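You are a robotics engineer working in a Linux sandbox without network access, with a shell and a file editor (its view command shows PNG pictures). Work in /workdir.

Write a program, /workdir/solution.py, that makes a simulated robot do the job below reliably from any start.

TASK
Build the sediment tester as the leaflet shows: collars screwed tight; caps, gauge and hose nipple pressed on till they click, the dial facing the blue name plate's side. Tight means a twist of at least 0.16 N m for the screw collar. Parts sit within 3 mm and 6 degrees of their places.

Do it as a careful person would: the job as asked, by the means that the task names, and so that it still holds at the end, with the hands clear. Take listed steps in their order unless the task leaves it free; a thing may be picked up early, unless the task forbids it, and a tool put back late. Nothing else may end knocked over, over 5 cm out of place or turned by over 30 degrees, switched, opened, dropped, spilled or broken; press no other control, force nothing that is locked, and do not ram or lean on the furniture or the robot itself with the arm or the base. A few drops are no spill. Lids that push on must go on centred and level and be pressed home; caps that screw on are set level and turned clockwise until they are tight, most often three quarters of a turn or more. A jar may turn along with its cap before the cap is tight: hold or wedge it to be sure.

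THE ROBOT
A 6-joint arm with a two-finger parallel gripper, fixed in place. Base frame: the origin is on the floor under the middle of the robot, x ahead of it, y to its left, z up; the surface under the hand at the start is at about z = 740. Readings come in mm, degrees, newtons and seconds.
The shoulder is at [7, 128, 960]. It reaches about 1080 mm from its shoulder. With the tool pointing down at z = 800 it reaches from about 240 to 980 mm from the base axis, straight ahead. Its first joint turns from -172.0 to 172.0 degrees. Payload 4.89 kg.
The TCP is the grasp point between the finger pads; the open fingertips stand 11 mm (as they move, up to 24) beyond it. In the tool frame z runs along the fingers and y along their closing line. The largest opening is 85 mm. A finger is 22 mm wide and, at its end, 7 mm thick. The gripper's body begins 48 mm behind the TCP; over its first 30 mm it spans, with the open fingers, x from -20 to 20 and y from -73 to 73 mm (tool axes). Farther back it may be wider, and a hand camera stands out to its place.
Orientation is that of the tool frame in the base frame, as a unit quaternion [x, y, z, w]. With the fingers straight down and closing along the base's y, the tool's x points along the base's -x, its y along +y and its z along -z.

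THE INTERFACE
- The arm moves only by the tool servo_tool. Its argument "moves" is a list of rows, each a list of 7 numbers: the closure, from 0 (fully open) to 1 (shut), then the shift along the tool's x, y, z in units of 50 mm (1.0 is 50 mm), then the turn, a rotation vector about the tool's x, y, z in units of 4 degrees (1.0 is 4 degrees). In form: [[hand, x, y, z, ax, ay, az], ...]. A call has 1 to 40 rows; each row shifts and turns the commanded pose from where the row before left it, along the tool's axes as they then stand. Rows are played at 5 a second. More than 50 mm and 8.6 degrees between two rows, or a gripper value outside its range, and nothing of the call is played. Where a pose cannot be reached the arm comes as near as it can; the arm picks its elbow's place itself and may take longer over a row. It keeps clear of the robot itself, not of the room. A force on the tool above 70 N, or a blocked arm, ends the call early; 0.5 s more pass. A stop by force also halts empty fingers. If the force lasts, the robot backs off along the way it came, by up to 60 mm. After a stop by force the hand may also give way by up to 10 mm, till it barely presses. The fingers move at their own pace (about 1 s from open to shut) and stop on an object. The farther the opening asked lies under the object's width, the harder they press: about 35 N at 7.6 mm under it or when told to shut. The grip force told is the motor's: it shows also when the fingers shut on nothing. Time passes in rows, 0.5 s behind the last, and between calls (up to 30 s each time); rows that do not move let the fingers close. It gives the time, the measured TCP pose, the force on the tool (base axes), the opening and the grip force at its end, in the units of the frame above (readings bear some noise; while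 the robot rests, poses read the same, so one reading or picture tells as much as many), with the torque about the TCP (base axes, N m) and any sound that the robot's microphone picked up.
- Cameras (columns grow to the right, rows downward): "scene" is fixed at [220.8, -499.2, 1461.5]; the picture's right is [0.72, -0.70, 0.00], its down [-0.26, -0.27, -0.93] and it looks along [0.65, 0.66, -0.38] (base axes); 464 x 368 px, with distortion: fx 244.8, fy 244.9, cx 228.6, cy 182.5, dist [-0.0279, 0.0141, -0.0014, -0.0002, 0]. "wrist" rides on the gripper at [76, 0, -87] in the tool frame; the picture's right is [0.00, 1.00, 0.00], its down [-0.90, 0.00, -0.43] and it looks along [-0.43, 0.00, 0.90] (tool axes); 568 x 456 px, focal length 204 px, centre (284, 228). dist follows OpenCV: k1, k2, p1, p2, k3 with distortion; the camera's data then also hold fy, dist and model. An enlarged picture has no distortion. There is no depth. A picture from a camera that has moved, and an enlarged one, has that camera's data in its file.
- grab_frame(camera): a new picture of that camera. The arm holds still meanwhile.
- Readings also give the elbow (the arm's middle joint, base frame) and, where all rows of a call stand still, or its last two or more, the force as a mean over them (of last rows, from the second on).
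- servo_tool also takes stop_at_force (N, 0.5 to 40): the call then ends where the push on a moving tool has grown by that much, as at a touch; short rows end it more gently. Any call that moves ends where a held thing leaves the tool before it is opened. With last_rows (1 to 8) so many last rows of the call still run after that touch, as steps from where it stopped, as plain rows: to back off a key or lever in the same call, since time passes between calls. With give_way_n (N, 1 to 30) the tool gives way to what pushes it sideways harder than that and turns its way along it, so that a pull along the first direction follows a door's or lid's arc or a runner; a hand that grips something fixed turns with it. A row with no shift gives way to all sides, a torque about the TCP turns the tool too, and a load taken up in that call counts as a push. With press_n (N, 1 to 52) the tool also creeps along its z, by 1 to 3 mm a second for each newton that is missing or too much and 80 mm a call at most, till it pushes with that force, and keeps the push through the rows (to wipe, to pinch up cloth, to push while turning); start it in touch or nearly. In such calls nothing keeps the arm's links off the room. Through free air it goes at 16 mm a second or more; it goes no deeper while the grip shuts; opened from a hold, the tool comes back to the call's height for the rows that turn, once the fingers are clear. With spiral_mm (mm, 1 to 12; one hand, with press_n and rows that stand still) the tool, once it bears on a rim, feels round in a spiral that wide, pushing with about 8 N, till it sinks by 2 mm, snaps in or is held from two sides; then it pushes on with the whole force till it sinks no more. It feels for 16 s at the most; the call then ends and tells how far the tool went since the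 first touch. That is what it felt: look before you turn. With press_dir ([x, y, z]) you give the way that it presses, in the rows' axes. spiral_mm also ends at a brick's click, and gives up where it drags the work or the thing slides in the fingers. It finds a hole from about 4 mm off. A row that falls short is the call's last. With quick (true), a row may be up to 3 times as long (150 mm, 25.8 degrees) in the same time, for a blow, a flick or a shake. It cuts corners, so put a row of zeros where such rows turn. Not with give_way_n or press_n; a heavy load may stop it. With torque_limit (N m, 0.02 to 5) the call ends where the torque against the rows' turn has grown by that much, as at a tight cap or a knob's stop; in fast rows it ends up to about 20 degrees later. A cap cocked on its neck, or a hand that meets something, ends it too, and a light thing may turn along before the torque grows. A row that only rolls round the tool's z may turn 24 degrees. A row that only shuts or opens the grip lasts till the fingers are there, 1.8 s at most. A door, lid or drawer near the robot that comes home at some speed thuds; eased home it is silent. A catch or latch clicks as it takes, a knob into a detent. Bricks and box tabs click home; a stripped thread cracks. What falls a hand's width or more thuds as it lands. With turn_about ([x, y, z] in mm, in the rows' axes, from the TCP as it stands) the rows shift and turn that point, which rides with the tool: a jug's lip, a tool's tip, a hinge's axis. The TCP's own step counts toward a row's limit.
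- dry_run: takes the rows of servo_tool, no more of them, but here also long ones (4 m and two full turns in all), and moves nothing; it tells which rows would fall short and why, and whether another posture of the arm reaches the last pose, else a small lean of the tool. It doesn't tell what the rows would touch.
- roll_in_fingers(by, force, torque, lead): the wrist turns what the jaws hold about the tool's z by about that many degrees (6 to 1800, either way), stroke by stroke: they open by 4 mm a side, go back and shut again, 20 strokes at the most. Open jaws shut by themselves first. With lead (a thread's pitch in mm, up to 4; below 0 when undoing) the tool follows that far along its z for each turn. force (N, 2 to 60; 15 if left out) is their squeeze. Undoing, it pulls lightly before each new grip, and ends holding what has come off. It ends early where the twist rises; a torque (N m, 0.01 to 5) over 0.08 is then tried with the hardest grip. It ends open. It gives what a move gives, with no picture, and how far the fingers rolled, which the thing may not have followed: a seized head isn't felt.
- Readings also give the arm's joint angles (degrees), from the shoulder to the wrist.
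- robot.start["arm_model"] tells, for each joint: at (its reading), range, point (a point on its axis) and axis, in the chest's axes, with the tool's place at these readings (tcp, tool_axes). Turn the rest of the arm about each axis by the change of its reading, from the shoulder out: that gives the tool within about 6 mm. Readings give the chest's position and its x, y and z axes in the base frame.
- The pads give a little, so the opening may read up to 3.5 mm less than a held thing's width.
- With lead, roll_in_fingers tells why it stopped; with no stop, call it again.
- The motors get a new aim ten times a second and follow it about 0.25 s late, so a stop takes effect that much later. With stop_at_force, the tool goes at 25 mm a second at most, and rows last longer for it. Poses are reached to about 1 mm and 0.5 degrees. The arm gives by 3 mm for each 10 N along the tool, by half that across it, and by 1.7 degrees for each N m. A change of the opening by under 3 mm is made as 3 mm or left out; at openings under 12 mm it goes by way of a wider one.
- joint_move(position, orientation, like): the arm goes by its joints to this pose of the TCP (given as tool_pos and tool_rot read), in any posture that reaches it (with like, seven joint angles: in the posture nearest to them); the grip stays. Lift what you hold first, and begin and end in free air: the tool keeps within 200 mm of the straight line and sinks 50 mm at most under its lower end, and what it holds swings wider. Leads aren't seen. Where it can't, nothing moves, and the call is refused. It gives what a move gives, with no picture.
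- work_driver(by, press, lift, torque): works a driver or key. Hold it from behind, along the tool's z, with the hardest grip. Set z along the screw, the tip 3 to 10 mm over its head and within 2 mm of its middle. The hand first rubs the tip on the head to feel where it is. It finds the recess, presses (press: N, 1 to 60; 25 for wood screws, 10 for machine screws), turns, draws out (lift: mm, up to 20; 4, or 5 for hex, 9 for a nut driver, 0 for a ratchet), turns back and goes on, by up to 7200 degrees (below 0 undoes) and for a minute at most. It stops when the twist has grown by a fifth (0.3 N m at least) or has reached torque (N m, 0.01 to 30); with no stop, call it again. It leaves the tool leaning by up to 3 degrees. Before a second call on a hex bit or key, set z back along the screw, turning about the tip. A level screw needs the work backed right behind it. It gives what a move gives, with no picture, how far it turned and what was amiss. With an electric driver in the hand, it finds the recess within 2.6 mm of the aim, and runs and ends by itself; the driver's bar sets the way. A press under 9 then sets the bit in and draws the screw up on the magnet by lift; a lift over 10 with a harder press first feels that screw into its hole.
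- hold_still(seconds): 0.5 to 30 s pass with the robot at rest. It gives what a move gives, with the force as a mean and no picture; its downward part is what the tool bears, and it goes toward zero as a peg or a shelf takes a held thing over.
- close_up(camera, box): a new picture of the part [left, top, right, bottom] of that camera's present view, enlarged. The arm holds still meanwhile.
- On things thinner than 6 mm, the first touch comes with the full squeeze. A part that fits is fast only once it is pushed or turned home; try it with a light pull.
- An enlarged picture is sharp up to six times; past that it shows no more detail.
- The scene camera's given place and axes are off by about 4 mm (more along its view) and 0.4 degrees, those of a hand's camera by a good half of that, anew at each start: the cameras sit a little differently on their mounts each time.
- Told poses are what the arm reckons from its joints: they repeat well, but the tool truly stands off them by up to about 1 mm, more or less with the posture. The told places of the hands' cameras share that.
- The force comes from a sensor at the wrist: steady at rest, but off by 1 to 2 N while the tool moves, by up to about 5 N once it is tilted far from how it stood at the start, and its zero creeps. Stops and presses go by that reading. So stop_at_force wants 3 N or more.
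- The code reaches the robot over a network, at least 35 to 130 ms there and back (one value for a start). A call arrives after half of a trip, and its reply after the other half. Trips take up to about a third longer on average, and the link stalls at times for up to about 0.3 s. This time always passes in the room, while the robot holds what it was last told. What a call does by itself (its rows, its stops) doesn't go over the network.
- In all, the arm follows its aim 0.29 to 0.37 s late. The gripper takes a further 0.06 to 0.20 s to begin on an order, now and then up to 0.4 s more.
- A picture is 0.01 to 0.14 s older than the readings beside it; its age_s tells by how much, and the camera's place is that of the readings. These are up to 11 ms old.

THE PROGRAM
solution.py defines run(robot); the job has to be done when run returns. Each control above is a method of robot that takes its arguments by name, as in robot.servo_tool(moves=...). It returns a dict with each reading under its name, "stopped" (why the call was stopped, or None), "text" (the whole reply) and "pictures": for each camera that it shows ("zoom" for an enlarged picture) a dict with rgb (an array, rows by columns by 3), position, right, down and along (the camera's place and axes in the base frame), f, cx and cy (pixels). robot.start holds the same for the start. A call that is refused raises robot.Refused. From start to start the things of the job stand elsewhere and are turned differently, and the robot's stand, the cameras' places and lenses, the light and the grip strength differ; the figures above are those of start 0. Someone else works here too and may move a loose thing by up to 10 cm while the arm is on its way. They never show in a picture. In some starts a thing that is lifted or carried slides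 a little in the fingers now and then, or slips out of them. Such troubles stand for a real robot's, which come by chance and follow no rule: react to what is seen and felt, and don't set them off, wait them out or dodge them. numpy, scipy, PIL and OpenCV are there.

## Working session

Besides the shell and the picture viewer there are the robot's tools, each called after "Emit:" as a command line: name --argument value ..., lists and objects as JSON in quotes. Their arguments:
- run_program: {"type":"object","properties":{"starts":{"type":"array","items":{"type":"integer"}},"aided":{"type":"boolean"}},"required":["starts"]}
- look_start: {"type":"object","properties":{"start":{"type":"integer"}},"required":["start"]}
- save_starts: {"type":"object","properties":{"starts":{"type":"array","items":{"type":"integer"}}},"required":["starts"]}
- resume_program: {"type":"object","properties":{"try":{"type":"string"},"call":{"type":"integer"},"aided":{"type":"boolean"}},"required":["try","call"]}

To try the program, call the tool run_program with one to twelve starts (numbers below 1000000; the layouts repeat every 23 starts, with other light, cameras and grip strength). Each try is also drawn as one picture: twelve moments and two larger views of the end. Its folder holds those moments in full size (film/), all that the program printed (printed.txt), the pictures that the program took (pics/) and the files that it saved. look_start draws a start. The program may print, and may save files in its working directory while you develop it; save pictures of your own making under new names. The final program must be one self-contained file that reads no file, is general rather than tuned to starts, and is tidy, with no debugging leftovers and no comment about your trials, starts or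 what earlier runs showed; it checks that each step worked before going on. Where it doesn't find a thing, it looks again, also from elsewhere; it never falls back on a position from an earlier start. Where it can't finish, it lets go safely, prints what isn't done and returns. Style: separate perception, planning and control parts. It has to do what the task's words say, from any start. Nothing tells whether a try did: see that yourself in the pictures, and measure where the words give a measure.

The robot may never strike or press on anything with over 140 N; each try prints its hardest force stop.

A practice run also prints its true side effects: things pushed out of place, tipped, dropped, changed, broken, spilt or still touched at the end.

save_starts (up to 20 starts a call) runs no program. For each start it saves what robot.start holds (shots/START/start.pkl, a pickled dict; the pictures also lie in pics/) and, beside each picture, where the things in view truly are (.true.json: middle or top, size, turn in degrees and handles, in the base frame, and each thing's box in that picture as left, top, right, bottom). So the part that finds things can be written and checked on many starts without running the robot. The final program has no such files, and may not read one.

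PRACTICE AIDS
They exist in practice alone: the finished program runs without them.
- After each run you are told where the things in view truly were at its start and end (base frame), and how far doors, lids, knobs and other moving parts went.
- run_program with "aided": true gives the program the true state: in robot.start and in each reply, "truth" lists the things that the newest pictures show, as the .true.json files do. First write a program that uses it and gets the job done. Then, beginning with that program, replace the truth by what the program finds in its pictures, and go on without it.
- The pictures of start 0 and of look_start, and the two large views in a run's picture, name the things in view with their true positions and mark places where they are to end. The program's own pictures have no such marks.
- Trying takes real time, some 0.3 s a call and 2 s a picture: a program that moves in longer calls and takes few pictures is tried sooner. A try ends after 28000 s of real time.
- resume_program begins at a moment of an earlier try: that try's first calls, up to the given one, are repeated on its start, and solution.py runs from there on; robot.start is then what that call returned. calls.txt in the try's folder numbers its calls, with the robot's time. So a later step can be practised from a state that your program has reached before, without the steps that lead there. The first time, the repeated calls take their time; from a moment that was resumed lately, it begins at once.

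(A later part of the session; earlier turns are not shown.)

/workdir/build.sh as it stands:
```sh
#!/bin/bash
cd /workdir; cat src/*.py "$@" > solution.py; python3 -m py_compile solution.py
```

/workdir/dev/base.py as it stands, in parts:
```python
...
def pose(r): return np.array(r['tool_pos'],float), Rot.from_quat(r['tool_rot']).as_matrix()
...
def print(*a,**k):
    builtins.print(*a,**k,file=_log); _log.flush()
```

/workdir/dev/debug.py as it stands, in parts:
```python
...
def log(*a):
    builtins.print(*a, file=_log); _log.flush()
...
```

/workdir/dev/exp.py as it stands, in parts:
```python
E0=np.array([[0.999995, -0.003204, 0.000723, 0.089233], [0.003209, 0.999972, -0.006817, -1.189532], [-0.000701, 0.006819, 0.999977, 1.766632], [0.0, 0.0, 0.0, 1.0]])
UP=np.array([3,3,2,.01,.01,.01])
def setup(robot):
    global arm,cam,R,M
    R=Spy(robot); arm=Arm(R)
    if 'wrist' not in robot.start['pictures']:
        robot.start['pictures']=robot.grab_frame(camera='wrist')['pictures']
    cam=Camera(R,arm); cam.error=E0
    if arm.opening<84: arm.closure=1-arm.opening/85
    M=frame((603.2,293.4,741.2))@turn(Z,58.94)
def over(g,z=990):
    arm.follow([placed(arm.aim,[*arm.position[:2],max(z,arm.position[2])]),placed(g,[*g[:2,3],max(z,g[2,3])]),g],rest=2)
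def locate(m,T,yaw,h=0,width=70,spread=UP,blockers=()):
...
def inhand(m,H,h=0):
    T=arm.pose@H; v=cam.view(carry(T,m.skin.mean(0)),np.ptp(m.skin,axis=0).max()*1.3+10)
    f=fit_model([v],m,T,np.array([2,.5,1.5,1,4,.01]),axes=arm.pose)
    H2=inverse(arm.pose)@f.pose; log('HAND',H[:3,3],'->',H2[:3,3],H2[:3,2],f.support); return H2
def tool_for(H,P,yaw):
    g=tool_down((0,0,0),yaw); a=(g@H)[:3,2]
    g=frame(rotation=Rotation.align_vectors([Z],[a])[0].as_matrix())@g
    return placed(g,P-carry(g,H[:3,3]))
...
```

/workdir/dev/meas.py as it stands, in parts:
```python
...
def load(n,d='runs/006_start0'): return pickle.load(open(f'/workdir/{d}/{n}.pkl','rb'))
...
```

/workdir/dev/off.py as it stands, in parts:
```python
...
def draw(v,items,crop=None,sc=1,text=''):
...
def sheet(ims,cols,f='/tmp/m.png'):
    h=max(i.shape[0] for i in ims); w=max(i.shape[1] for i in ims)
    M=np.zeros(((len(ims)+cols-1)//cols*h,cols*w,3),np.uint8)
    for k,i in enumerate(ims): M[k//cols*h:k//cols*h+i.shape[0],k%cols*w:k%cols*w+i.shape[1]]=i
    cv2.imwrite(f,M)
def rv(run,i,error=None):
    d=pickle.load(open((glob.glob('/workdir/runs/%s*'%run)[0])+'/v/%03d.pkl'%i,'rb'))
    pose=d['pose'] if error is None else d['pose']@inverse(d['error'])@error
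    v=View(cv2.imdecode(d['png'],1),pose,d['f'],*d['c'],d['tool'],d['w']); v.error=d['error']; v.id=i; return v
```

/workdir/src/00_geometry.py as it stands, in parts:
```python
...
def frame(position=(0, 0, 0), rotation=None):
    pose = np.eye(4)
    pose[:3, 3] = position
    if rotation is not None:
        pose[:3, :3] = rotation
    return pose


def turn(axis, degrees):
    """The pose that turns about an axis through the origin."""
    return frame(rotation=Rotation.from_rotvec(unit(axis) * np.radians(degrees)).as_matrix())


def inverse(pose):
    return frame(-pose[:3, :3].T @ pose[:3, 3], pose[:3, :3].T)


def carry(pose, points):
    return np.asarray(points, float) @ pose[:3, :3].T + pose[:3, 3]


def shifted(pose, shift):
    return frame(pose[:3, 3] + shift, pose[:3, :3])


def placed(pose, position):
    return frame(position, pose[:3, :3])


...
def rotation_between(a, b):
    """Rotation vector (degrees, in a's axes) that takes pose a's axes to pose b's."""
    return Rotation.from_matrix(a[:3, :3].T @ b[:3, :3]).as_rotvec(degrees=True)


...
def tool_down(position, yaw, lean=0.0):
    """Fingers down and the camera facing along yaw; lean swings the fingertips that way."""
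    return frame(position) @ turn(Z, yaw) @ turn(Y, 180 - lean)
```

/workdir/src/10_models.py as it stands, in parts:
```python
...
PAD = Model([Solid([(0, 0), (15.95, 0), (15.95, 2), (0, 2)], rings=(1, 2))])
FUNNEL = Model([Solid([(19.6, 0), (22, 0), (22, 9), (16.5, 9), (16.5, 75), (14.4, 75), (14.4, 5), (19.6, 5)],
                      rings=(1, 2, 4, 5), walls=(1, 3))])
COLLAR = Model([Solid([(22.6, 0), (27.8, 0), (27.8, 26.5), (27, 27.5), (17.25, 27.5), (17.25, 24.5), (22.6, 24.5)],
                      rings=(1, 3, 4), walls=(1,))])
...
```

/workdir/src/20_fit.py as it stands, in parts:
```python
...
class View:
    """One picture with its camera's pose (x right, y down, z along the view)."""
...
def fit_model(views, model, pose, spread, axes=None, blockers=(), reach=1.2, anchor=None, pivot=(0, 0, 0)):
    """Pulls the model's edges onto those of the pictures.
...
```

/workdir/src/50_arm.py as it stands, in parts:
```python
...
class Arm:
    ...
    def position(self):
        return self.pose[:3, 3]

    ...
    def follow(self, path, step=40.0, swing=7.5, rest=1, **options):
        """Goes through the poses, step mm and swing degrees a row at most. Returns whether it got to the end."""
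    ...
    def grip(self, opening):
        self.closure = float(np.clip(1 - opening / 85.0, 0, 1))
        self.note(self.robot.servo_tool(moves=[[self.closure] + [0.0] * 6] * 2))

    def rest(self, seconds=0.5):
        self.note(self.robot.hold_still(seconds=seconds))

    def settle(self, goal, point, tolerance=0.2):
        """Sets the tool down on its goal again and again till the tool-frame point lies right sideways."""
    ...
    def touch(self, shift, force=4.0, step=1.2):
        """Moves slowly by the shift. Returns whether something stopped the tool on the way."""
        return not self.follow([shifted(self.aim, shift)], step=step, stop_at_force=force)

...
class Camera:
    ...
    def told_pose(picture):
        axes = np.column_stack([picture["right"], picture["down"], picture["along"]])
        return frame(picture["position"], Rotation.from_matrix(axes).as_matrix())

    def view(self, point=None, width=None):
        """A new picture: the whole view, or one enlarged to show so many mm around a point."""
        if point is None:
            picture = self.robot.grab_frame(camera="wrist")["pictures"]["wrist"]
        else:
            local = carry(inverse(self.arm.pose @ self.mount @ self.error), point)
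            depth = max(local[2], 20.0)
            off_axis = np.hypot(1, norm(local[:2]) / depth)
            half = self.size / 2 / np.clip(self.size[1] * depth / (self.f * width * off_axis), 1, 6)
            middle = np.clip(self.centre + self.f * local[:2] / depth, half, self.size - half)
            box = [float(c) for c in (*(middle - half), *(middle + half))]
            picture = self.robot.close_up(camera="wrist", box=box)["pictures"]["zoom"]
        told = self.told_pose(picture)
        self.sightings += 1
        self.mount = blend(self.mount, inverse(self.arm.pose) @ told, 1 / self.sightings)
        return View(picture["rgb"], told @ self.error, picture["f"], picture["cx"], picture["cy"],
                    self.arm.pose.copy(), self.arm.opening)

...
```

```bash
cd /workdir; cut -c1-230 runs/013_start0/log.txt | grep -v '^   view' | grep -B3 -A1 -E '^[A-Z]' | grep -v '^--' | tail -95; cat > dev/sv.py <<'EOF'
import sys; sys.path.insert(0,'/workdir/dev')
from off import *
run=sys.argv[1]; sc=float(sys.argv[2]); cols=int(sys.argv[3])
ids=[]
for a in sys.argv[4:]:
    ids+= list(range(int(a.split('-')[0]),int(a.split('-')[1])+1)) if '-' in a else [int(a)]
sheet([draw(rv(run,i),[],sc=sc,text=str(i)) for i in ids],cols)
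EOF
python3 dev/sv.py 013 .55 5 5 6 7 8 11 12 13 14 17 18 19 20 23 24 25
```

```text
   #1 t3 [668.3 254.7 884.5] F [ 0.6 -0.4 -0.1] Tz 0.01 w 85.2 0.0
   #3 t5 [589.6 301.3 865.4] F [ 0.5 -0.1 -0.1] Tz 0.0 w 85.2 0.2
LOC [603.23 293.37 821.07] [ 0. -0.  1.] 0.8704
   #5 t10 [542.4 558.4 834. ] F [ 0.4  0.2 -0. ] Tz 0.01 w 85.2 0.2
   #7 t12 [477.8 493.5 815.1] F [ 0.2 -0.4 -0.5] Tz -0.02 w 85.2 0.1
LOC [489.34 506.03 761.63] [ 0. -0.  1.] 0.8906605922551253
   #9 t14 [477.8 493.5 815.1] F [ 0.7  0.1 -0.6] Tz -0.02 w 52.5 0.0
   #13 t20 [488.9 506.  787.2] F [ 0.2 -0.5  0.3] Tz 0.0 w 52.5 0.1
   #14 t21 [489.5 505.8 786.8] F [-0.8 -0.6 -0.6] Tz 0.0 w 52.5 0.1
   #15 t23 [489.5 505.8 786.9] F [-0.5 -0.6 -0.8] Tz 0.0 w 38.1 33.2
GRIP 38.1
   #16 t24 [489.5 506.1 806.9] F [ 0.5  0.1 -0.9] Tz -0.02 w 38.1 34.1
   #17 t26 [489.2 505.9 867.3] F [ 0.3 -0.8 -0.7] Tz 0.0 w 38.1 33.4
HAND [-0.04  0.39 25.27] -> [-0.3   0.19 25.78] [ 0. -0. -1.] 0.932258064516129
   #19 t31 [603.  293.1 888.8] F [ 0.6 -0.  -0.7] Tz 0.01 w 38.1 33.6
HAND [-0.3   0.19 25.78] -> [ 0.4   0.15 25.59] [ 0. -0. -1.] 0.8753993610223643
   #21 t32 [603.1 293.1 865.4] F [ 0.5  0.3 -0.2] Tz 0.02 w 38.1 34.4
   #22 t34 [604.1 293.  864.1] F [ 0.3 -0.2 -0.8] Tz 0.0 w 38.1 33.6
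   #23 t35 [603.7 293.2 863.7] F [ 0.1  0.3 -0.2] Tz 0.0 w 38.1 33.9
   #24 t39 [603.8 292.7 846.8] F [1.2 0.2 0.8] Tz -0.01 w 38.1 33.7 stopped in row 18: the force on the tool changed by as much as was asked; the commanded pose now lies on the row's line, as far along as the tool got
PUT True [ 0.18 -0.41  0.14]
   #25 t40 [603.9 292.7 846.8] F [0.8 0.  0.4] Tz 0.0 w 50.1 0.0
   #26 t42 [603.7 293.  897. ] F [ 0.  -0.5 -0.1] Tz -0.01 w 50.1 0.0
   #27 t44 [668.4 254.4 893.8] F [ 0.1 -0.2 -0.3] Tz 0.01 w 50.1 0.1
   #29 t46 [590.2 301.8 874.5] F [ 0.3 -0.1 -0.2] Tz -0.01 w 50.1 0.1
LOC [603.77 293.25 820.98] [-0. -0.  1.] 0.8211009174311926
   #31 t51 [444.9 454.  835.6] F [ 0.6  0.3 -0.2] Tz 0.0 w 50.1 0.1
   #33 t53 [379.4 388.9 816.8] F [ 0.  -0.7 -0.1] Tz -0.01 w 50.1 0.1
LOC [391.56 400.64 771.22] [0. 0. 1.] 0.9675925925925926
   #35 t54 [379.4 388.8 816.8] F [ 0.4 -0.1  0.2] Tz -0.01 w 45.9 0.1
   #37 t58 [391.5 400.8 799. ] F [ 0.   0.2 -0.1] Tz 0.01 w 45.9 0.0
   #38 t59 [391.6 400.8 794.1] F [0.4 0.  0.4] Tz -0.01 w 45.9 0.2
   #39 t61 [391.6 400.8 794.9] F [0.6 0.  1.5] Tz -0.01 w 30.0 0.3
GRIP 30.0
   #40 t62 [391.7 400.7 813.7] F [ 0.3 -0.1 -0.2] Tz -0.01 w 30.0 0.1
   #41 t64 [391.4 400.7 874.1] F [-0.1  0.1  0.4] Tz 0.0 w 30.0 0.0
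HAND [ 0.18 -0.07 23.68] -> [ 0.66  0.15 23.41] [ 0.01 -0.   -1.  ] 0.07482993197278912
   #43 t69 [604.4 292.5 884.3] F [ 0.6  0.6 -0.4] Tz 0.0 w 30.0 0.1
HAND [ 0.66  0.15 23.41] -> [ 0.72  0.16 23.2 ] [ 0.03 -0.   -1.  ] 0.09655172413793103
   #45 t70 [604.3 292.2 861. ] F [ 0.3 -0.6 -0.4] Tz -0.01 w 30.0 0.2
   #49 t75 [604.6 292.8 859. ] F [ 0.3 -0.4  0.1] Tz 0.0 w 30.0 0.1
   #50 t76 [604.9 292.5 858.6] F [ 0.1 -0.4  0.2] Tz 0.0 w 30.0 0.0
   #51 t78 [605.2 292.5 854.4] F [ 0.2 -0.3  0.7] Tz 0.0 w 30.0 0.1 stopped in row 8: the force on the tool changed by as much as was asked; the commanded pose now lies on the row's line, as far along as the tool got
PUT True [0.45 0.07 1.34]
   #52 t80 [604.7 292.9 854.3] F [ 0.4 -0.2  0.1] Tz 0.01 w 39.9 0.1
   #53 t81 [604.7 292.8 904.2] F [-0.1 -0.3  0.4] Tz -0.01 w 39.9 0.0
   #54 t84 [668.1 253.8 894.3] F [ 0.6  0.2 -0.3] Tz 0.01 w 39.9 0.1
   #56 t86 [589.5 301.7 875.7] F [0.2 0.1 0. ] Tz -0.01 w 39.9 0.1
LOC [603.37 293.56 829.78] [0.05 0.01 1.  ] 0.7541666666666667
   #58 t90 [933.5 115.  987.8] F [-0.6  0.3  0. ] Tz 0.0 w 39.9 0.0 out of reach, approached as far as the arm can: row 14 (row 14: joint 3 at its end (1 is at the shoulder); short by 13.0 mm and 1.0 degrees)
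   #60 t92 [852.7 109.2 880.1] F [ 0.4  0.  -0.5] Tz 0.01 w 39.9 0.2
LOC [869.17 109.56 761.45] [-0. -0.  1.] 0.926984126984127
   #62 t94 [852.8 109.2 880. ] F [ 0.5  0.2 -0. ] Tz 0.01 w 46.8 0.0
   #67 t101 [868.8 110.1 830.4] F [-0.1 -0.3  0.3] Tz 0.0 w 46.8 0.1
   #68 t102 [869.  109.7 829.9] F [0.2 0.  0. ] Tz 0.01 w 46.8 0.1
   #69 t104 [869.  109.7 830.2] F [0.1 0.1 0.2] Tz 0.0 w 32.7 34.7
GRIP 32.7
   #70 t105 [869.2 109.8 849.8] F [-0.2  0.6 -0.7] Tz -0.01 w 32.7 35.2
   #71 t107 [869.4 109.2 910.5] F [ 0.6  0.  -0.8] Tz -0.01 w 32.7 34.9
HAND [-0.26 -0.13 68.75] -> [-0.57  0.33 69.34] [-0. -0. -1.] 0.9642857142857143
   #73 t111 [602.4 292.3 929. ] F [ 0.6 -0.5 -0.7] Tz 0.0 w 32.7 34.8
HAND [-0.57  0.33 69.34] -> [-0.87  0.43 68.96] [ 0. -0. -1.] 0.918918918918919
   #75 t113 [601.9 292.8 906.4] F [-0.2  0.   0.4] Tz 0.0 w 32.7 35.0
   #76 t114 [602.8 292.8 902.9] F [0.3 0.  0.7] Tz 0.0 w 32.7 35.2
   #77 t115 [602.6 293.1 902.5] F [0.6 0.2 0.4] Tz 0.0 w 32.7 34.8
   #78 t118 [602.3 293.2 895.9] F [0.3 0.4 1.5] Tz 0.01 w 32.7 34.9 stopped in row 10: the force on the tool changed by as much as was asked; the commanded pose now lies on the row's line, as far along as the tool got
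PUT True [-0.47 -0.    0.05]
   #79 t119 [602.3 293.2 895.9] F [0.4 0.  1.2] Tz 0.0 w 49.5 0.0
   #80 t121 [602.2 293.1 956.1] F [ 0.  -0.4 -0.3] Tz 0.01 w 49.5 0.1
   #81 t122 [669.2 253.6 965. ] F [ 0.2 -0.  -0.2] Tz 0.0 w 49.5 0.1
   #83 t124 [590.  301.2 945. ] F [-0.5  0.3  0.2] Tz 0.0 w 49.5 0.1
LOC [603.09 293.13 826.24] [ 0. -0.  1.] 0.8867924528301887
CALLS 84
   #85 t129 [877.4   8.6 850.5] F [ 0.6  0.  -0.1] Tz 0.01 w 49.5 0.1
   #87 t131 [806.2  67.4 832. ] F [-0.3  0.1 -0.4] Tz -0.01 w 49.5 0.0
LOC [819.12  58.04 760.94] [-0. -0.  1.] 0.9422310756972112
   #89 t133 [806.2  67.4 832.1] F [ 0.1 -0.1 -0.6] Tz -0.01 w 69.6 0.1
   #93 t141 [819.2  57.5 803.7] F [ 0.2 -0.1  0.3] Tz -0.01 w 69.6 0.0
   #94 t142 [819.2  58.  803.7] F [-0.7  0.1 -0.3] Tz 0.0 w 69.6 0.1
   #95 t144 [819.3  57.9 803.8] F [-0.4 -0.1  0. ] Tz 0.0 w 55.5 34.6
GRIP 55.5
   #96 t145 [819.3  57.9 823.6] F [ 0.3  0.4 -0.9] Tz 0.0 w 55.5 34.4
   #97 t146 [819.1  57.7 883.4] F [ 0.   0.  -0.5] Tz -0.03 w 55.5 34.6
HAND [ 0.04  0.15 42.86] -> [-0.24  0.25 42.38] [ 0.  0. -1.] 0.8687943262411347
   #99 t151 [602.9 292.9 972.3] F [ 0.4 -0.  -0.4] Tz 0.0 w 55.5 34.6
HAND [-0.24  0.25 42.38] -> [ 0.68  0.28 42.65] [-0.  0. -1.] 0.8333333333333334
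   #101 t152 [603.8 292.2 949.1] F [-0.6  0.5  0.3] Tz 0.0 w 55.5 34.4
   #103 t155 [603.7 292.  947. ] F [ 0.4  0.1 -0.6] Tz 0.0 w 55.5 34.4
   #104 t156 [603.7 292.4 947.3] F [ 0.3 -0.1 -0.1] Tz -0.01 w 55.5 34.2
   #105 t163 [603.7 292.1 913.2] F [ 0.9 -0.4 -0.7] Tz -0.01 w 55.5 34.5
PUT False [ 0.01 -0.17 -6.19]
CALLS 105
   #106 t167 [603.8 292.8 861.9] F [-0.5  0.2  0.5] Tz -0.01 w 55.5 34.1 stopped in row 20: the force on the tool changed by as much as was asked; the commanded pose now lies on the row's line, as far along as the tool got
COLLAR True [ 0.15  0.1  -1.81]
CALLS 107
```

View /tmp/m.png

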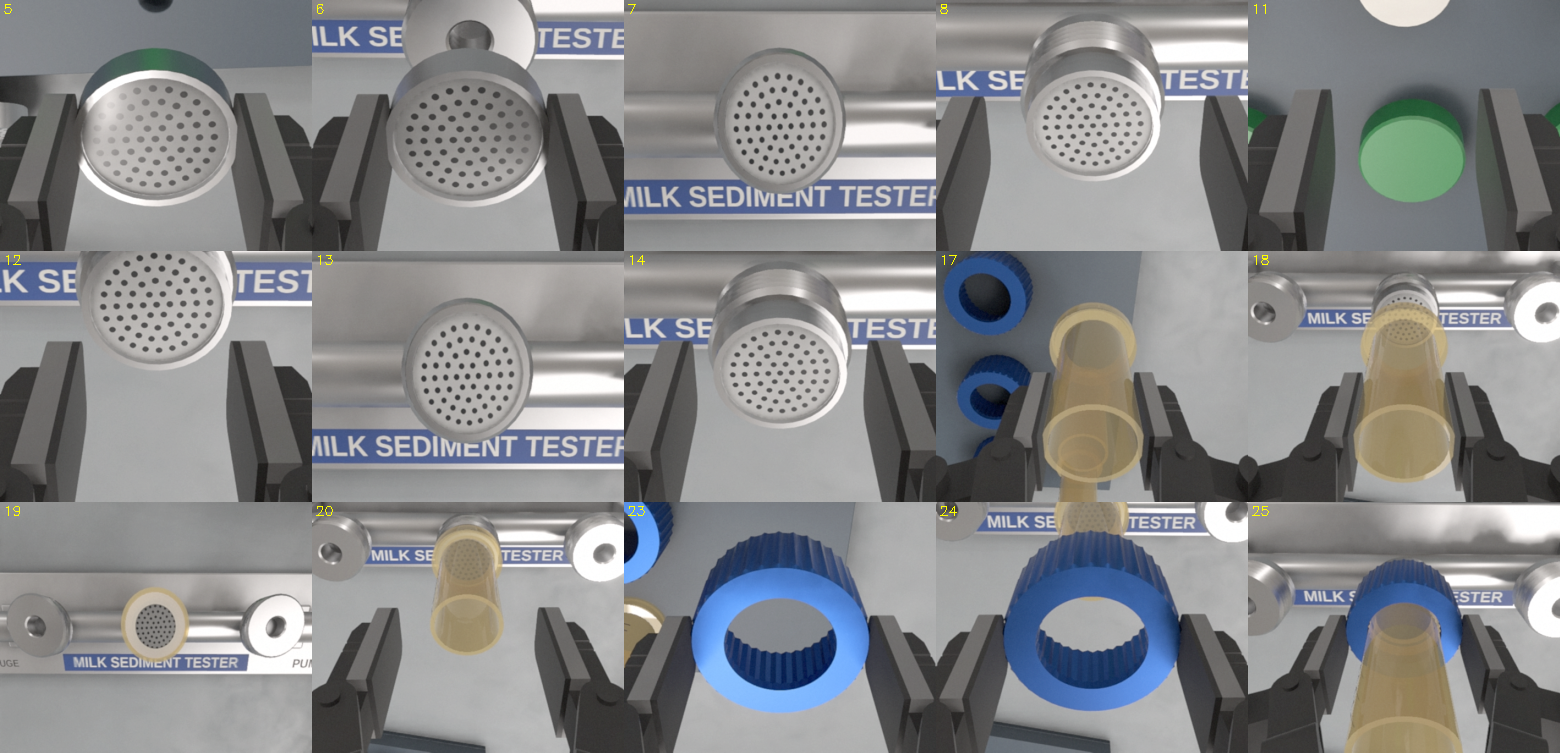

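```bash
cd /workdir && cat > /tmp/v.py <<'EOF'
import sys; sys.path.insert(0,'/workdir/dev')
from off import *
for i in range(1,26):
    v=rv('013',i); m=inverse(v.tool)@v.pose
    print(i,m[:3,3],Rotation.from_matrix(m[:3,:3]).as_rotvec(degrees=True))
EOF
python3 /tmp/v.py; sed -n 1,12p runs/013_start0/calls.txt | cut -c1-250; cat runs/013_start0/pics/$(ls runs/013_start0/pics | grep json | sed -n 5p)
```

```text
1 [ 76.45   0.19 -84.84] [-19.77 -19.62  88.62]
2 [ 76.27   0.29 -85.24] [-19.75 -19.58  88.62]
3 [ 75.95   0.02 -85.12] [-19.82 -19.52  88.59]
4 [ 75.95   0.3  -85.42] [-19.8  -19.53  88.58]
5 [ 76.03   0.16 -84.98] [-19.86 -19.63  88.57]
6 [ 76.6    0.16 -85.28] [-19.77 -19.59  88.55]
7 [ 75.97   0.47 -85.11] [-19.73 -19.59  88.56]
8 [ 76.49   0.16 -85.11] [-19.76 -19.57  88.55]
9 [ 75.95   0.2  -85.03] [-19.82 -19.64  88.54]
10 [ 75.95   0.2  -85.03] [-19.82 -19.65  88.54]
11 [ 76.24   0.34 -85.03] [-19.82 -19.64  88.51]
12 [ 76.46   0.34 -84.91] [-19.87 -19.59  88.65]
13 [ 76.35   0.41 -85.1 ] [-19.72 -19.57  88.62]
14 [ 76.16   0.29 -85.3 ] [-19.71 -19.55  88.63]
15 [ 76.24   0.4  -85.1 ] [-19.76 -19.55  88.5 ]
16 [ 76.21   0.39 -85.09] [-19.8  -19.58  88.57]
17 [ 76.19   0.37 -85.04] [-19.66 -19.51  88.58]
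18 [ 76.27   0.43 -85.45] [-19.74 -19.58  88.63]
19 [ 76.21   0.34 -84.75] [-19.73 -19.6   88.65]
20 [ 76.44   0.33 -85.25] [-19.74 -19.58  88.61]
21 [ 76.45   0.35 -85.14] [-19.67 -19.57  88.57]
22 [ 76.64   0.58 -85.04] [-19.69 -19.57  88.54]
23 [ 75.62   0.58 -85.12] [-19.74 -19.71  88.6 ]
24 [ 76.28   0.36 -85.05] [-19.72 -19.57  88.54]
25 [ 76.58   0.07 -85.05] [-19.76 -19.54  88.54]
1 3.0 s servo_tool
2 3.0 s close_up
3 4.8 s servo_tool
4 4.9 s close_up
5 10.0 s servo_tool
6 10.0 s close_up
7 11.8 s servo_tool
8 11.9 s close_up
9 13.8 s servo_tool
10 16.4 s servo_tool
11 17.7 s servo_tool
12 18.9 s servo_tool
{"position": [488.7, 505.1, 921.2], "right": [-0.7079, 0.7063, -0.0027], "down": [0.6368, 0.6399, 0.4302], "along": [0.3056, 0.3029, -0.9028], "f": 794.4, "cx": 285.4, "cy": 594.9, "age_s": 0.019}
```

```bash
cd /workdir && cat > /tmp/e.py <<'EOF'
def run(robot):
    setup(robot)
    P=np.array([391.5,400.7,773.2]); g0=cam.tool_for(P,130,45); over(g0); D=[]
    rng=np.random.default_rng(0)
    def rp(r): return frame(r["tool_pos"], Rotation.from_quat(r["tool_rot"]).as_matrix())
    for k in range(16):
        g=shifted(g0,rng.uniform(-5,5,3)); arm.follow([g],rest=0 if k%2 else 2); a=arm.pose.copy()
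        r=R.close_up(camera='wrist',box=[224,80,344,176]); p=r['pictures']['zoom']
        v=View(p['rgb'],cam.told_pose(p)@E0,p['f'],p['cx'],p['cy'])
        f=fit_model([v],PAD,frame(P-2*Z),UP)
        b=rp(r); arm.rest(.5)
        D.append(dict(aim=arm.aim.copy(),a=a,b=b,c=arm.pose.copy(),cam=cam.told_pose(p),obj=carry(inverse(v.pose),f.pose[:3,3]),j=arm.joints))
    pickle.dump(D,open('D.pkl','wb'))
    for n,(xy,tz,ask) in enumerate((((391.5,400.7),-3,29),((441.5,353.7),-1.5,29),((342.5,446.7),-3,31))):
        T=locate(PAD,frame((*xy,771)),45,2)
        g=tool_down(carry(T,[0,0,tz])+Z*23.1,45)
        arm.grip(40); over(shifted(g,30*Z),850); arm.follow([shifted(g,5*Z)],step=15); arm.settle(g,np.array([0,0,20.]),.3)
        cam.view(T[:3,3],55)
        for w in (35,ask):
            arm.grip(w); cam.view(T[:3,3],55)
        log('GRIP',arm.opening,arm.reply['finger_force'])
        arm.follow([shifted(arm.aim,10*Z)],step=5); cam.view(T[:3,3]+10*Z,55)
        arm.follow([shifted(arm.aim,-9*Z)],step=5); arm.grip(40); cam.view(T[:3,3],55)
        arm.follow([shifted(arm.aim,40*Z)])
EOF
./build.sh dev/debug.py dev/exp.py /tmp/e.py
```

```text
(no output)
```

Emit:
run_program --starts '[0]'

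```text
start 0: the program crashed; ended at 5 s after 3 calls; force stops 0; side effects: none; picture: runs/014_start0/film.png
truly, at the start (base frame, mm): tester manifold middle [603.0, 293.0, 780.0], turned 59.0 degrees; pad support middle [361.0, 628.0, 752.0], turned 85.0 degrees; cotton pad middle [342.0, 446.0, 771.0], turned -43.0 degrees; filter funnel middle [869.0, 109.0, 797.0], turned -44.0 degrees; pad support middle [489.0, 505.0, 758.0], turned -43.0 degrees; cotton pad middle [391.0, 400.0, 771.0], turned -43.0 degrees; filter funnel middle [930.0, 49.0, 797.0], turned -44.0 degrees; pad support middle [584.0, 492.0, 752.0], turned 77.0 degrees; cotton pad middle [441.0, 353.0, 771.0], turned -43.0 degrees; filter funnel middle [991.0, -10.0, 797.0], turned -44.0 degrees; screw collar middle [819.0, 57.0, 774.0], turned -44.0 degrees; dust cap middle [391.0, 499.0, 766.0], turned -43.0 degrees; screw collar middle [880.0, -2.0, 774.0], turned -44.0 degrees; dust cap middle [440.0, 452.0, 766.0], turned -43.0 degrees; screw collar middle [941.0, -62.0, 774.0], turned -44.0 degrees; dust cap middle [490.0, 406.0, 766.0], turned -43.0 degrees
truly, at the end (base frame, mm): tester manifold middle [603.0, 293.0, 780.0], turned 59.0 degrees; pad support middle [361.0, 628.0, 752.0], turned 85.0 degrees; cotton pad middle [342.0, 446.0, 771.0], turned -43.0 degrees; filter funnel middle [869.0, 109.0, 797.0], turned -44.0 degrees; pad support middle [489.0, 505.0, 758.0], turned -43.0 degrees; cotton pad middle [391.0, 400.0, 771.0], turned -43.0 degrees; filter funnel middle [930.0, 49.0, 797.0], turned -44.0 degrees; pad support middle [584.0, 492.0, 752.0], turned 77.0 degrees; cotton pad middle [441.0, 353.0, 771.0], turned -43.0 degrees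; filter funnel middle [991.0, -10.0, 797.0], turned -44.0 degrees; screw collar middle [819.0, 57.0, 774.0], turned -44.0 degrees; dust cap middle [391.0, 499.0, 766.0], turned -43.0 degrees; screw collar middle [880.0, -2.0, 774.0], turned -44.0 degrees; dust cap middle [440.0, 452.0, 766.0], turned -43.0 degrees; screw collar middle [941.0, -62.0, 774.0], turned -44.0 degrees; dust cap middle [490.0, 406.0, 766.0], turned -43.0 degrees
Traceback (most recent call last):
  File "solution.py", line 674, in run
    b=rp(r); arm.rest(.5)
  File "solution.py", line 668, in rp
    def rp(r): return frame(r["tool_pos"], Rotation.from_quat(r["tool_rot"]).as_matrix())
                            ~^^^^^^^^^^^^
KeyError: 'tool_pos'
```

```bash
cd /workdir && sed -i 's/b=rp(r); arm.rest(.5)/b=None; arm.rest(.5); p2=R.close_up(camera="wrist",box=[224,80,344,176])["pictures"]["zoom"] if k<6 else p/; s/cam=cam.told_pose(p),/cam=cam.told_pose(p),cam2=cam.told_pose(p2),/' /tmp/e.py && ./build.sh dev/debug.py dev/exp.py /tmp/e.py
```

```text
(no output)
```

Emit:
run_program --starts '[0]'

```text
start 0: the program ran to its end; ended at 101 s after 112 calls; force stops 0; side effects: none; picture: runs/015_start0/film.png
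truly, at the start (base frame, mm): tester manifold middle [603.0, 293.0, 780.0], turned 59.0 degrees; pad support middle [361.0, 628.0, 752.0], turned 85.0 degrees; cotton pad middle [342.0, 446.0, 771.0], turned -43.0 degrees; filter funnel middle [869.0, 109.0, 797.0], turned -44.0 degrees; pad support middle [489.0, 505.0, 758.0], turned -43.0 degrees; cotton pad middle [391.0, 400.0, 771.0], turned -43.0 degrees; filter funnel middle [930.0, 49.0, 797.0], turned -44.0 degrees; pad support middle [584.0, 492.0, 752.0], turned 77.0 degrees; cotton pad middle [441.0, 353.0, 771.0], turned -43.0 degrees; filter funnel middle [991.0, -10.0, 797.0], turned -44.0 degrees; screw collar middle [819.0, 57.0, 774.0], turned -44.0 degrees; dust cap middle [391.0, 499.0, 766.0], turned -43.0 degrees; screw collar middle [880.0, -2.0, 774.0], turned -44.0 degrees; dust cap middle [440.0, 452.0, 766.0], turned -43.0 degrees; screw collar middle [941.0, -62.0, 774.0], turned -44.0 degrees; dust cap middle [490.0, 406.0, 766.0], turned -43.0 degrees
truly, at the end (base frame, mm): tester manifold middle [603.0, 293.0, 780.0], turned 59.0 degrees; cotton pad middle [341.0, 446.0, 771.0], turned -43.0 degrees; filter funnel middle [869.0, 109.0, 797.0], turned -44.0 degrees; pad support middle [489.0, 505.0, 758.0], turned -43.0 degrees; cotton pad middle [391.0, 400.0, 771.0], turned -43.0 degrees; filter funnel middle [930.0, 49.0, 797.0], turned -44.0 degrees; pad support middle [584.0, 492.0, 752.0], turned 77.0 degrees; cotton pad middle [441.0, 354.0, 771.0], turned -42.0 degrees; filter funnel middle [991.0, -10.0, 797.0], turned -44.0 degrees; screw collar middle [819.0, 57.0, 774.0], turned -44.0 degrees; dust cap middle [391.0, 499.0, 766.0], turned -43.0 degrees; screw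 collar middle [880.0, -2.0, 774.0], turned -44.0 degrees; dust cap middle [440.0, 452.0, 766.0], turned -43.0 degrees; screw collar middle [941.0, -62.0, 774.0], turned -44.0 degrees; dust cap middle [490.0, 406.0, 766.0], turned -43.0 degrees; vacuum gauge middle [744.0, -53.0, 749.0], turned -157.0 degrees
```

```bash
cd /workdir && cat > /tmp/v.py <<'EOF'
import sys; sys.path.insert(0,'/workdir/dev')
from off import *
E0=pickle.load(open('/tmp/E.pkl','rb'))
D=pickle.load(open('runs/015_start0/D.pkl','rb'))
mount=inverse(D[0]['aim'])@D[0]['cam']
for nm,f in (('aim',lambda d:d['aim']@mount),('a',lambda d:d['a']@mount),('c',lambda d:d['c']@mount),('cam',lambda d:d['cam'])):
    P=np.array([carry(f(d)@E0,d['obj']) for d in D]); print(nm,'object scatter',P.std(0).round(3))
for d in D[:8]:
    print('a-aim',d['a'][:3,3]-d['aim'][:3,3],rotation_between(d['aim'],d['a']),'c-a',d['c'][:3,3]-d['a'][:3,3],'cam-aim',d['cam'][:3,3]-(d['aim']@mount)[:3,3],rotation_between(d['aim']@mount,d['cam']),'cam2-cam',d['cam2'][:3,3]-d['cam'][:3,3])
EOF
python3 /tmp/v.py; cut -c1-200 runs/015_start0/log.txt | grep -A60 -m1 LOC | grep -v view | grep -B4 -A3 GRIP; grep GRIP runs/015_start0/log.txt; python3 dev/sv.py 015 .55 5 3-7 10-14 17-21
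```

```text
aim object scatter [0.14 0.23 0.24]
a object scatter [0.12 0.1  0.09]
c object scatter [0.13 0.11 0.1 ]
cam object scatter [0.1  0.12 0.13]
a-aim [-0.27 -0.07 -0.3 ] [ 0.02  0.12 -0.03] c-a [-0.1  0.   0.1] cam-aim [0. 0. 0.] [ 0. -0.  0.] cam2-cam [0.  0.  0.1]
a-aim [0.25 0.1  0.01] [ 0.06  0.01 -0.03] c-a [-0.2  0.  -0.1] cam-aim [ 0.42 -0.02  0.41] [-0.01 -0.02 -0.02] cam2-cam [ 0.   0.  -0.1]
a-aim [-0.09 -0.24 -0.69] [ 0.02  0.12 -0.03] c-a [0.  0.  0.1] cam-aim [ 0.28 -0.27 -0.3 ] [-0.01  0.01 -0.  ] cam2-cam [-0.1  0.1  0.1]
a-aim [-0.24 -0.49  0.01] [ 0.02  0.12 -0.03] c-a [0. 0. 0.] cam-aim [ 0.33 -0.62  0.9 ] [ 0.01  0.01 -0.01] cam2-cam [ 0.   0.  -0.1]
a-aim [-0.16 -0.05 -0.2 ] [ 0.06  0.01 -0.03] c-a [ 0.  -0.1 -0.1] cam-aim [ 0.01  0.03 -0.  ] [-0.01  0.01 -0.01] cam2-cam [ 0.  -0.1  0. ]
a-aim [ 0.22 -0.49  0.11] [ 0.02  0.12 -0.03] c-a [0.  0.1 0.1] cam-aim [ 0.2  -0.32  0.71] [ 0.02 -0.01 -0.01] cam2-cam [0.  0.  0.1]
a-aim [0.22 0.07 0.  ] [ 0.02  0.12 -0.03] c-a [0.  0.  0.1] cam-aim [ 0.49 -0.06  0.7 ] [-0.02 -0.01 -0.01] cam2-cam [0. 0. 0.]
a-aim [-0.01 -0.41  0.11] [ 0.06  0.01 -0.03] c-a [-0.1  0.  -0.2] cam-aim [ 0.16 -0.64  0.6 ] [-0.02 -0.01 -0.01] cam2-cam [0. 0. 0.]
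   #62 t52 [391.7 400.4 796.2] F [ 1.6 -0.5  0. ] Tz 0.0 w 39.6 0.0
   #63 t53 [391.3 400.6 790.5] F [ 0.3 -0.1  0.3] Tz 0.01 w 39.6 0.1
   #65 t55 [391.3 400.6 790.5] F [ 0.1 -0.3  0.3] Tz 0.01 w 34.8 0.0
   #67 t56 [391.3 400.6 790.6] F [ 0.  -0.3  0.5] Tz 0.01 w 32.1 20.5
GRIP 32.1 20.5
   #69 t58 [391.4 400.6 800.4] F [0.4 0.1 0. ] Tz -0.02 w 32.1 19.9
   #71 t59 [391.3 400.4 791.7] F [ 1.   0.3 -0.3] Tz 0.01 w 32.1 20.0
   #72 t61 [391.3 400.4 791.7] F [ 0.8  0.2 -0.1] Tz 0.01 w 40.5 0.0
--
   #81 t72 [441.8 353.9 797.3] F [-0.3  0.   0.2] Tz 0.01 w 40.5 0.1
   #82 t73 [441.3 354.4 792.2] F [0.3 0.1 0.3] Tz 0.0 w 40.5 0.0
   #84 t74 [441.2 354.5 792.2] F [ 0.3 -0.1  0.4] Tz 0.0 w 35.7 0.0
   #86 t76 [441.2 354.5 792.3] F [ 0.2 -0.1  0.5] Tz -0.01 w 32.1 20.6
GRIP 32.1 20.6
   #88 t77 [441.  354.5 802.3] F [-0.2 -0.1 -0.7] Tz 0.0 w 32.1 20.4
   #90 t79 [440.9 354.4 793.5] F [ 0.1 -0.7 -0.1] Tz 0.0 w 32.1 19.8
   #91 t80 [440.9 354.4 793.5] F [ 0.5 -0.8  0. ] Tz -0.01 w 40.5 0.1
--
   #100 t91 [341.5 446.2 796. ] F [ 0.4 -0.2 -0.6] Tz 0.01 w 40.5 0.0
   #101 t92 [341.4 447.1 791.4] F [ 0.6  0.1 -0.4] Tz 0.01 w 40.5 0.0
   #103 t94 [341.4 447.1 791.4] F [ 0.7  0.  -0.3] Tz 0.01 w 35.7 0.1
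   #105 t95 [341.4 447.  791.4] F [ 0.8  0.  -0.3] Tz 0.02 w 32.1 1.0
GRIP 32.1 1.0
   #107 t97 [341.1 447.  800.6] F [ 0.2  0.5 -0.4] Tz 0.0 w 32.1 0.5
   #109 t98 [341.1 446.8 792. ] F [0.3 0.1 0.5] Tz 0.02 w 32.1 0.9
   #110 t100 [341.1 446.8 792. ] F [0.2 0.  0.5] Tz 0.01 w 39.6 0.0
GRIP 32.1 20.5
GRIP 32.1 20.6
GRIP 32.1 1.0
```

View /tmp/m.png

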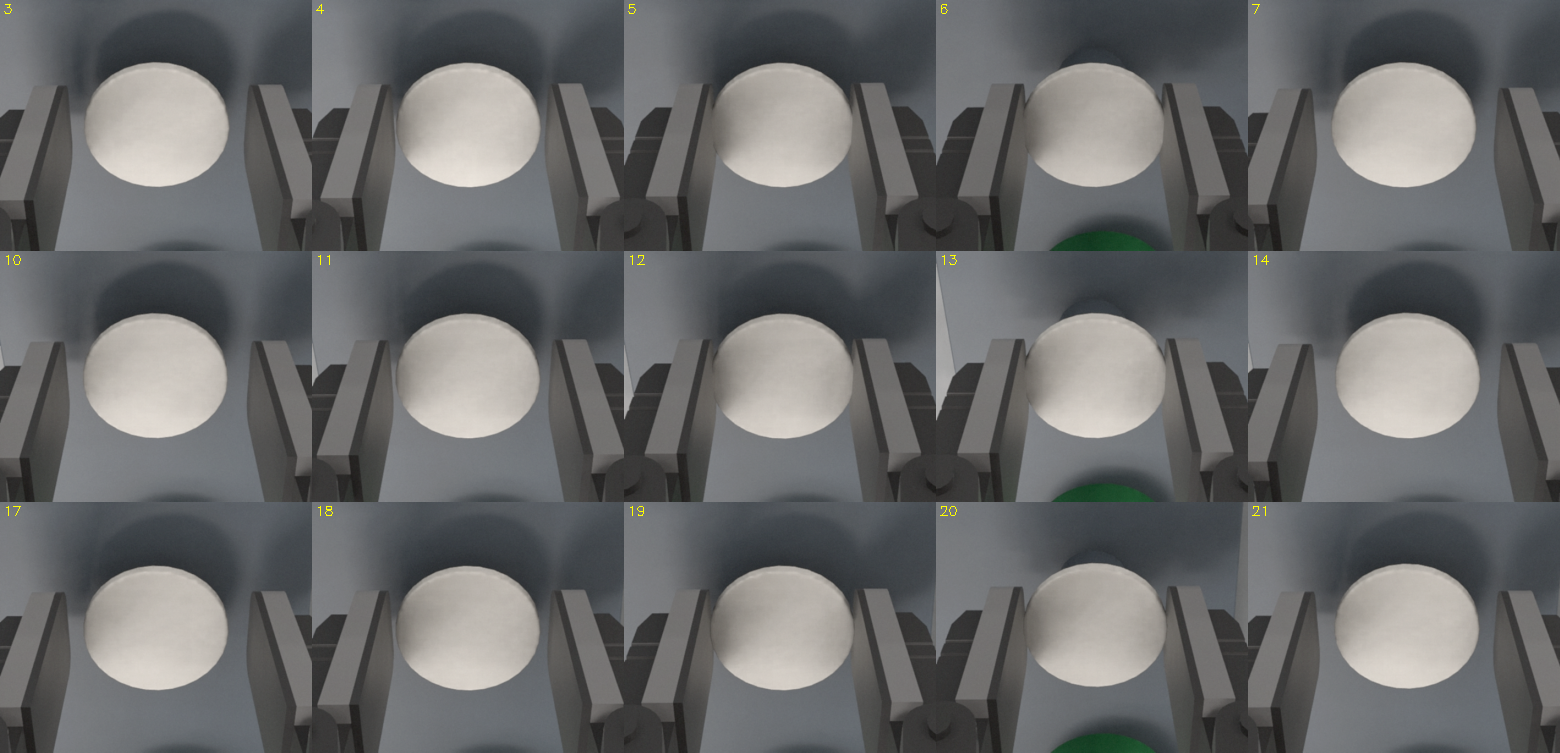

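```bash
cd /workdir && python3 - <<'EOF'
s=open('src/50_arm.py').read()
old=s[s.index('        return View(picture["rgb"], told @ self.error'):s.index('    def tool_for')]
new='''        pose = placed(told, (told[:3, 3] + carry(self.arm.pose, self.mount[:3, 3])) / 2)
        return View(picture["rgb"], pose @ self.error, picture["f"], picture["cx"], picture["cy"],
                    pose @ inverse(self.mount), self.arm.opening)

'''
s=s.replace(old,new); open('src/50_arm.py','w').write(s)
s=open('dev/exp.py').read()
s=s.replace("T=arm.pose@H; v=cam.view(carry(T,m.skin.mean(0)),np.ptp(m.skin,axis=0).max()*1.3+10)","T=arm.pose@H; v=cam.view(carry(T,m.skin.mean(0)),np.ptp(m.skin,axis=0).max()*1.3+10); T=v.tool@H").replace("H2=inverse(arm.pose)@f.pose","H2=inverse(v.tool)@f.pose")
s=s.replace("if arm.opening<84: arm.closure=1-arm.opening/85","if arm.opening<84: arm.closure=1.0 if arm.reply['finger_force']>5 else 1-arm.opening/85")
open('dev/exp.py','w').write(s)
EOF
cat > /tmp/e.py <<'EOF'
def run(robot):
    setup(robot)
    B=np.array([603.2,293.4,821.1])
    log('J',arm.joints,arm.reply["joints allow a turn about the tool's z of"])
    def look():
        v=cam.view(B+20*Z,90); f=fit_model([v],COLLAR,frame([*B[:2],arm.position[2]-42.6]),np.array([.5,.5,5,1,1,.01]),blockers=[(FUNNEL,frame([*B[:2],826.2]))],reach=3); log('COL',f.pose[:3,3]-B,f.pose[:3,2],f.support)
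    look()
    for stroke in range(4):
        arm.grip(63)
        back=arm.joints[5]+150
        arm.follow([arm.aim@turn(Z,-back*k/4) for k in (1,2,3,4)],swing=20)
        log('J',arm.joints)
        arm.grip(0); log('GRIP',arm.opening)
        for k in range(5):
            arm.follow([arm.aim@turn(Z,60)],swing=8,press_n=5,torque_limit=.25)
            log('TURN',stroke,k,arm.joints[5],arm.position,arm.reply['wrist_torque'],arm.reply['text'][:0])
            if arm.reply['stopped']: break
        look()
        if arm.reply['stopped']: break
EOF
./build.sh dev/debug.py dev/exp.py /tmp/e.py
```

```text
(no output)
```

Emit:
resume_program --try "013_start0" --call 107

```text
start 0: the program crashed; ended at 167 s after 1 calls; force stops 0; side effects: sd collar0 is still touched; picture: runs/016_start0/film.png
truly, at the start (base frame, mm): tester manifold middle [603.0, 293.0, 780.0], turned 59.0 degrees; pad support middle [361.0, 628.0, 752.0], turned 85.0 degrees; cotton pad middle [342.0, 446.0, 771.0], turned -43.0 degrees; filter funnel middle [869.0, 109.0, 797.0], turned -44.0 degrees; pad support middle [489.0, 505.0, 758.0], turned -43.0 degrees; cotton pad middle [391.0, 400.0, 771.0], turned -43.0 degrees; filter funnel middle [930.0, 49.0, 797.0], turned -44.0 degrees; pad support middle [584.0, 492.0, 752.0], turned 77.0 degrees; cotton pad middle [441.0, 353.0, 771.0], turned -43.0 degrees; filter funnel middle [991.0, -10.0, 797.0], turned -44.0 degrees; screw collar middle [819.0, 57.0, 774.0], turned -44.0 degrees; dust cap middle [391.0, 499.0, 766.0], turned -43.0 degrees; screw collar middle [880.0, -2.0, 774.0], turned -44.0 degrees; dust cap middle [440.0, 452.0, 766.0], turned -43.0 degrees; screw collar middle [941.0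, -62.0, 774.0], turned -44.0 degrees; dust cap middle [490.0, 406.0, 766.0], turned -43.0 degrees
truly, at the end (base frame, mm): tester manifold middle [603.0, 292.0, 780.0], turned 59.0 degrees; pad support middle [361.0, 628.0, 752.0], turned 85.0 degrees; cotton pad middle [342.0, 446.0, 771.0], turned -43.0 degrees; filter funnel middle [603.0, 292.0, 863.0], turned -35.0 degrees; cotton pad middle [391.0, 400.0, 771.0], turned -42.0 degrees; filter funnel middle [930.0, 49.0, 797.0], turned -44.0 degrees; pad support middle [584.0, 492.0, 752.0], turned 77.0 degrees; cotton pad middle [441.0, 353.0, 771.0], turned -43.0 degrees; filter funnel middle [991.0, -10.0, 797.0], turned -44.0 degrees; screw collar middle [603.0, 292.0, 832.0], turned -125.0 degrees; dust cap middle [391.0, 499.0, 766.0], turned -43.0 degrees; screw collar middle [880.0, -2.0, 774.0], turned -44.0 degrees; dust cap middle [440.0, 452.0, 766.0], turned -43.0 degrees; screw collar middle [941.0, -62.0, 774.0], turned -44.0 degrees; dust cap middle [490.0, 406.0, 766.0], turned -43.0 degrees; vacuum gauge middle [744.0, -53.0, 749.0], turned -157.0 degrees
Traceback (most recent call last):
  File "solution.py", line 668, in run
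    log('J',arm.joints,arm.reply["joints allow a turn about the tool's z of"])
                       ~~~~~~~~~^^^^^^^^^^^^^^^^^^^^^^^^^^^^^^^^^^^^^^^^^^^^^
KeyError: "joints allow a turn about the tool's z of"
```

```bash
cd /workdir && sed -i "s/log('J',arm.joints,arm.reply\[.*/log('J',arm.joints,list(arm.reply.keys()))/" /tmp/e.py && ./build.sh dev/debug.py dev/exp.py /tmp/e.py
```

```text
(no output)
```

Emit:
resume_program --try "013_start0" --call 107

```text
start 0: the program ran to its end; ended at 220 s after 26 calls; force stops 0; side effects: sd collar0 is still touched; picture: runs/017_start0/film.png
truly, at the start (base frame, mm): tester manifold middle [603.0, 293.0, 780.0], turned 59.0 degrees; pad support middle [361.0, 628.0, 752.0], turned 85.0 degrees; cotton pad middle [342.0, 446.0, 771.0], turned -43.0 degrees; filter funnel middle [869.0, 109.0, 797.0], turned -44.0 degrees; pad support middle [489.0, 505.0, 758.0], turned -43.0 degrees; cotton pad middle [391.0, 400.0, 771.0], turned -43.0 degrees; filter funnel middle [930.0, 49.0, 797.0], turned -44.0 degrees; pad support middle [584.0, 492.0, 752.0], turned 77.0 degrees; cotton pad middle [441.0, 353.0, 771.0], turned -43.0 degrees; filter funnel middle [991.0, -10.0, 797.0], turned -44.0 degrees; screw collar middle [819.0, 57.0, 774.0], turned -44.0 degrees; dust cap middle [391.0, 499.0, 766.0], turned -43.0 degrees; screw collar middle [880.0, -2.0, 774.0], turned -44.0 degrees; dust cap middle [440.0, 452.0, 766.0], turned -43.0 degrees; screw collar middle [941.0, -62.0, 774.0], turned -44.0 degrees; dust cap middle [490.0, 406.0, 766.0], turned -43.0 degrees
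truly, at the end (base frame, mm): tester manifold middle [603.0, 292.0, 780.0], turned 59.0 degrees; pad support middle [361.0, 628.0, 752.0], turned 85.0 degrees; cotton pad middle [342.0, 446.0, 771.0], turned -43.0 degrees; filter funnel middle [603.0, 292.0, 863.0], turned -35.0 degrees; cotton pad middle [391.0, 400.0, 771.0], turned -42.0 degrees; filter funnel middle [930.0, 49.0, 797.0], turned -44.0 degrees; pad support middle [584.0, 492.0, 752.0], turned 77.0 degrees; cotton pad middle [441.0, 353.0, 771.0], turned -43.0 degrees; filter funnel middle [991.0, -10.0, 797.0], turned -44.0 degrees; screw collar middle [603.0, 292.0, 826.0], turned -120.0 degrees; dust cap middle [391.0, 499.0, 766.0], turned -43.0 degrees; screw collar middle [880.0, -2.0, 774.0], turned -44.0 degrees; dust cap middle [440.0, 452.0, 766.0], turned -43.0 degrees; screw collar middle [941.0, -62.0, 774.0], turned -44.0 degrees; dust cap middle [490.0, 406.0, 766.0], turned -43.0 degrees; vacuum gauge middle [744.0, -53.0, 749.0], turned -157.0 degrees
```

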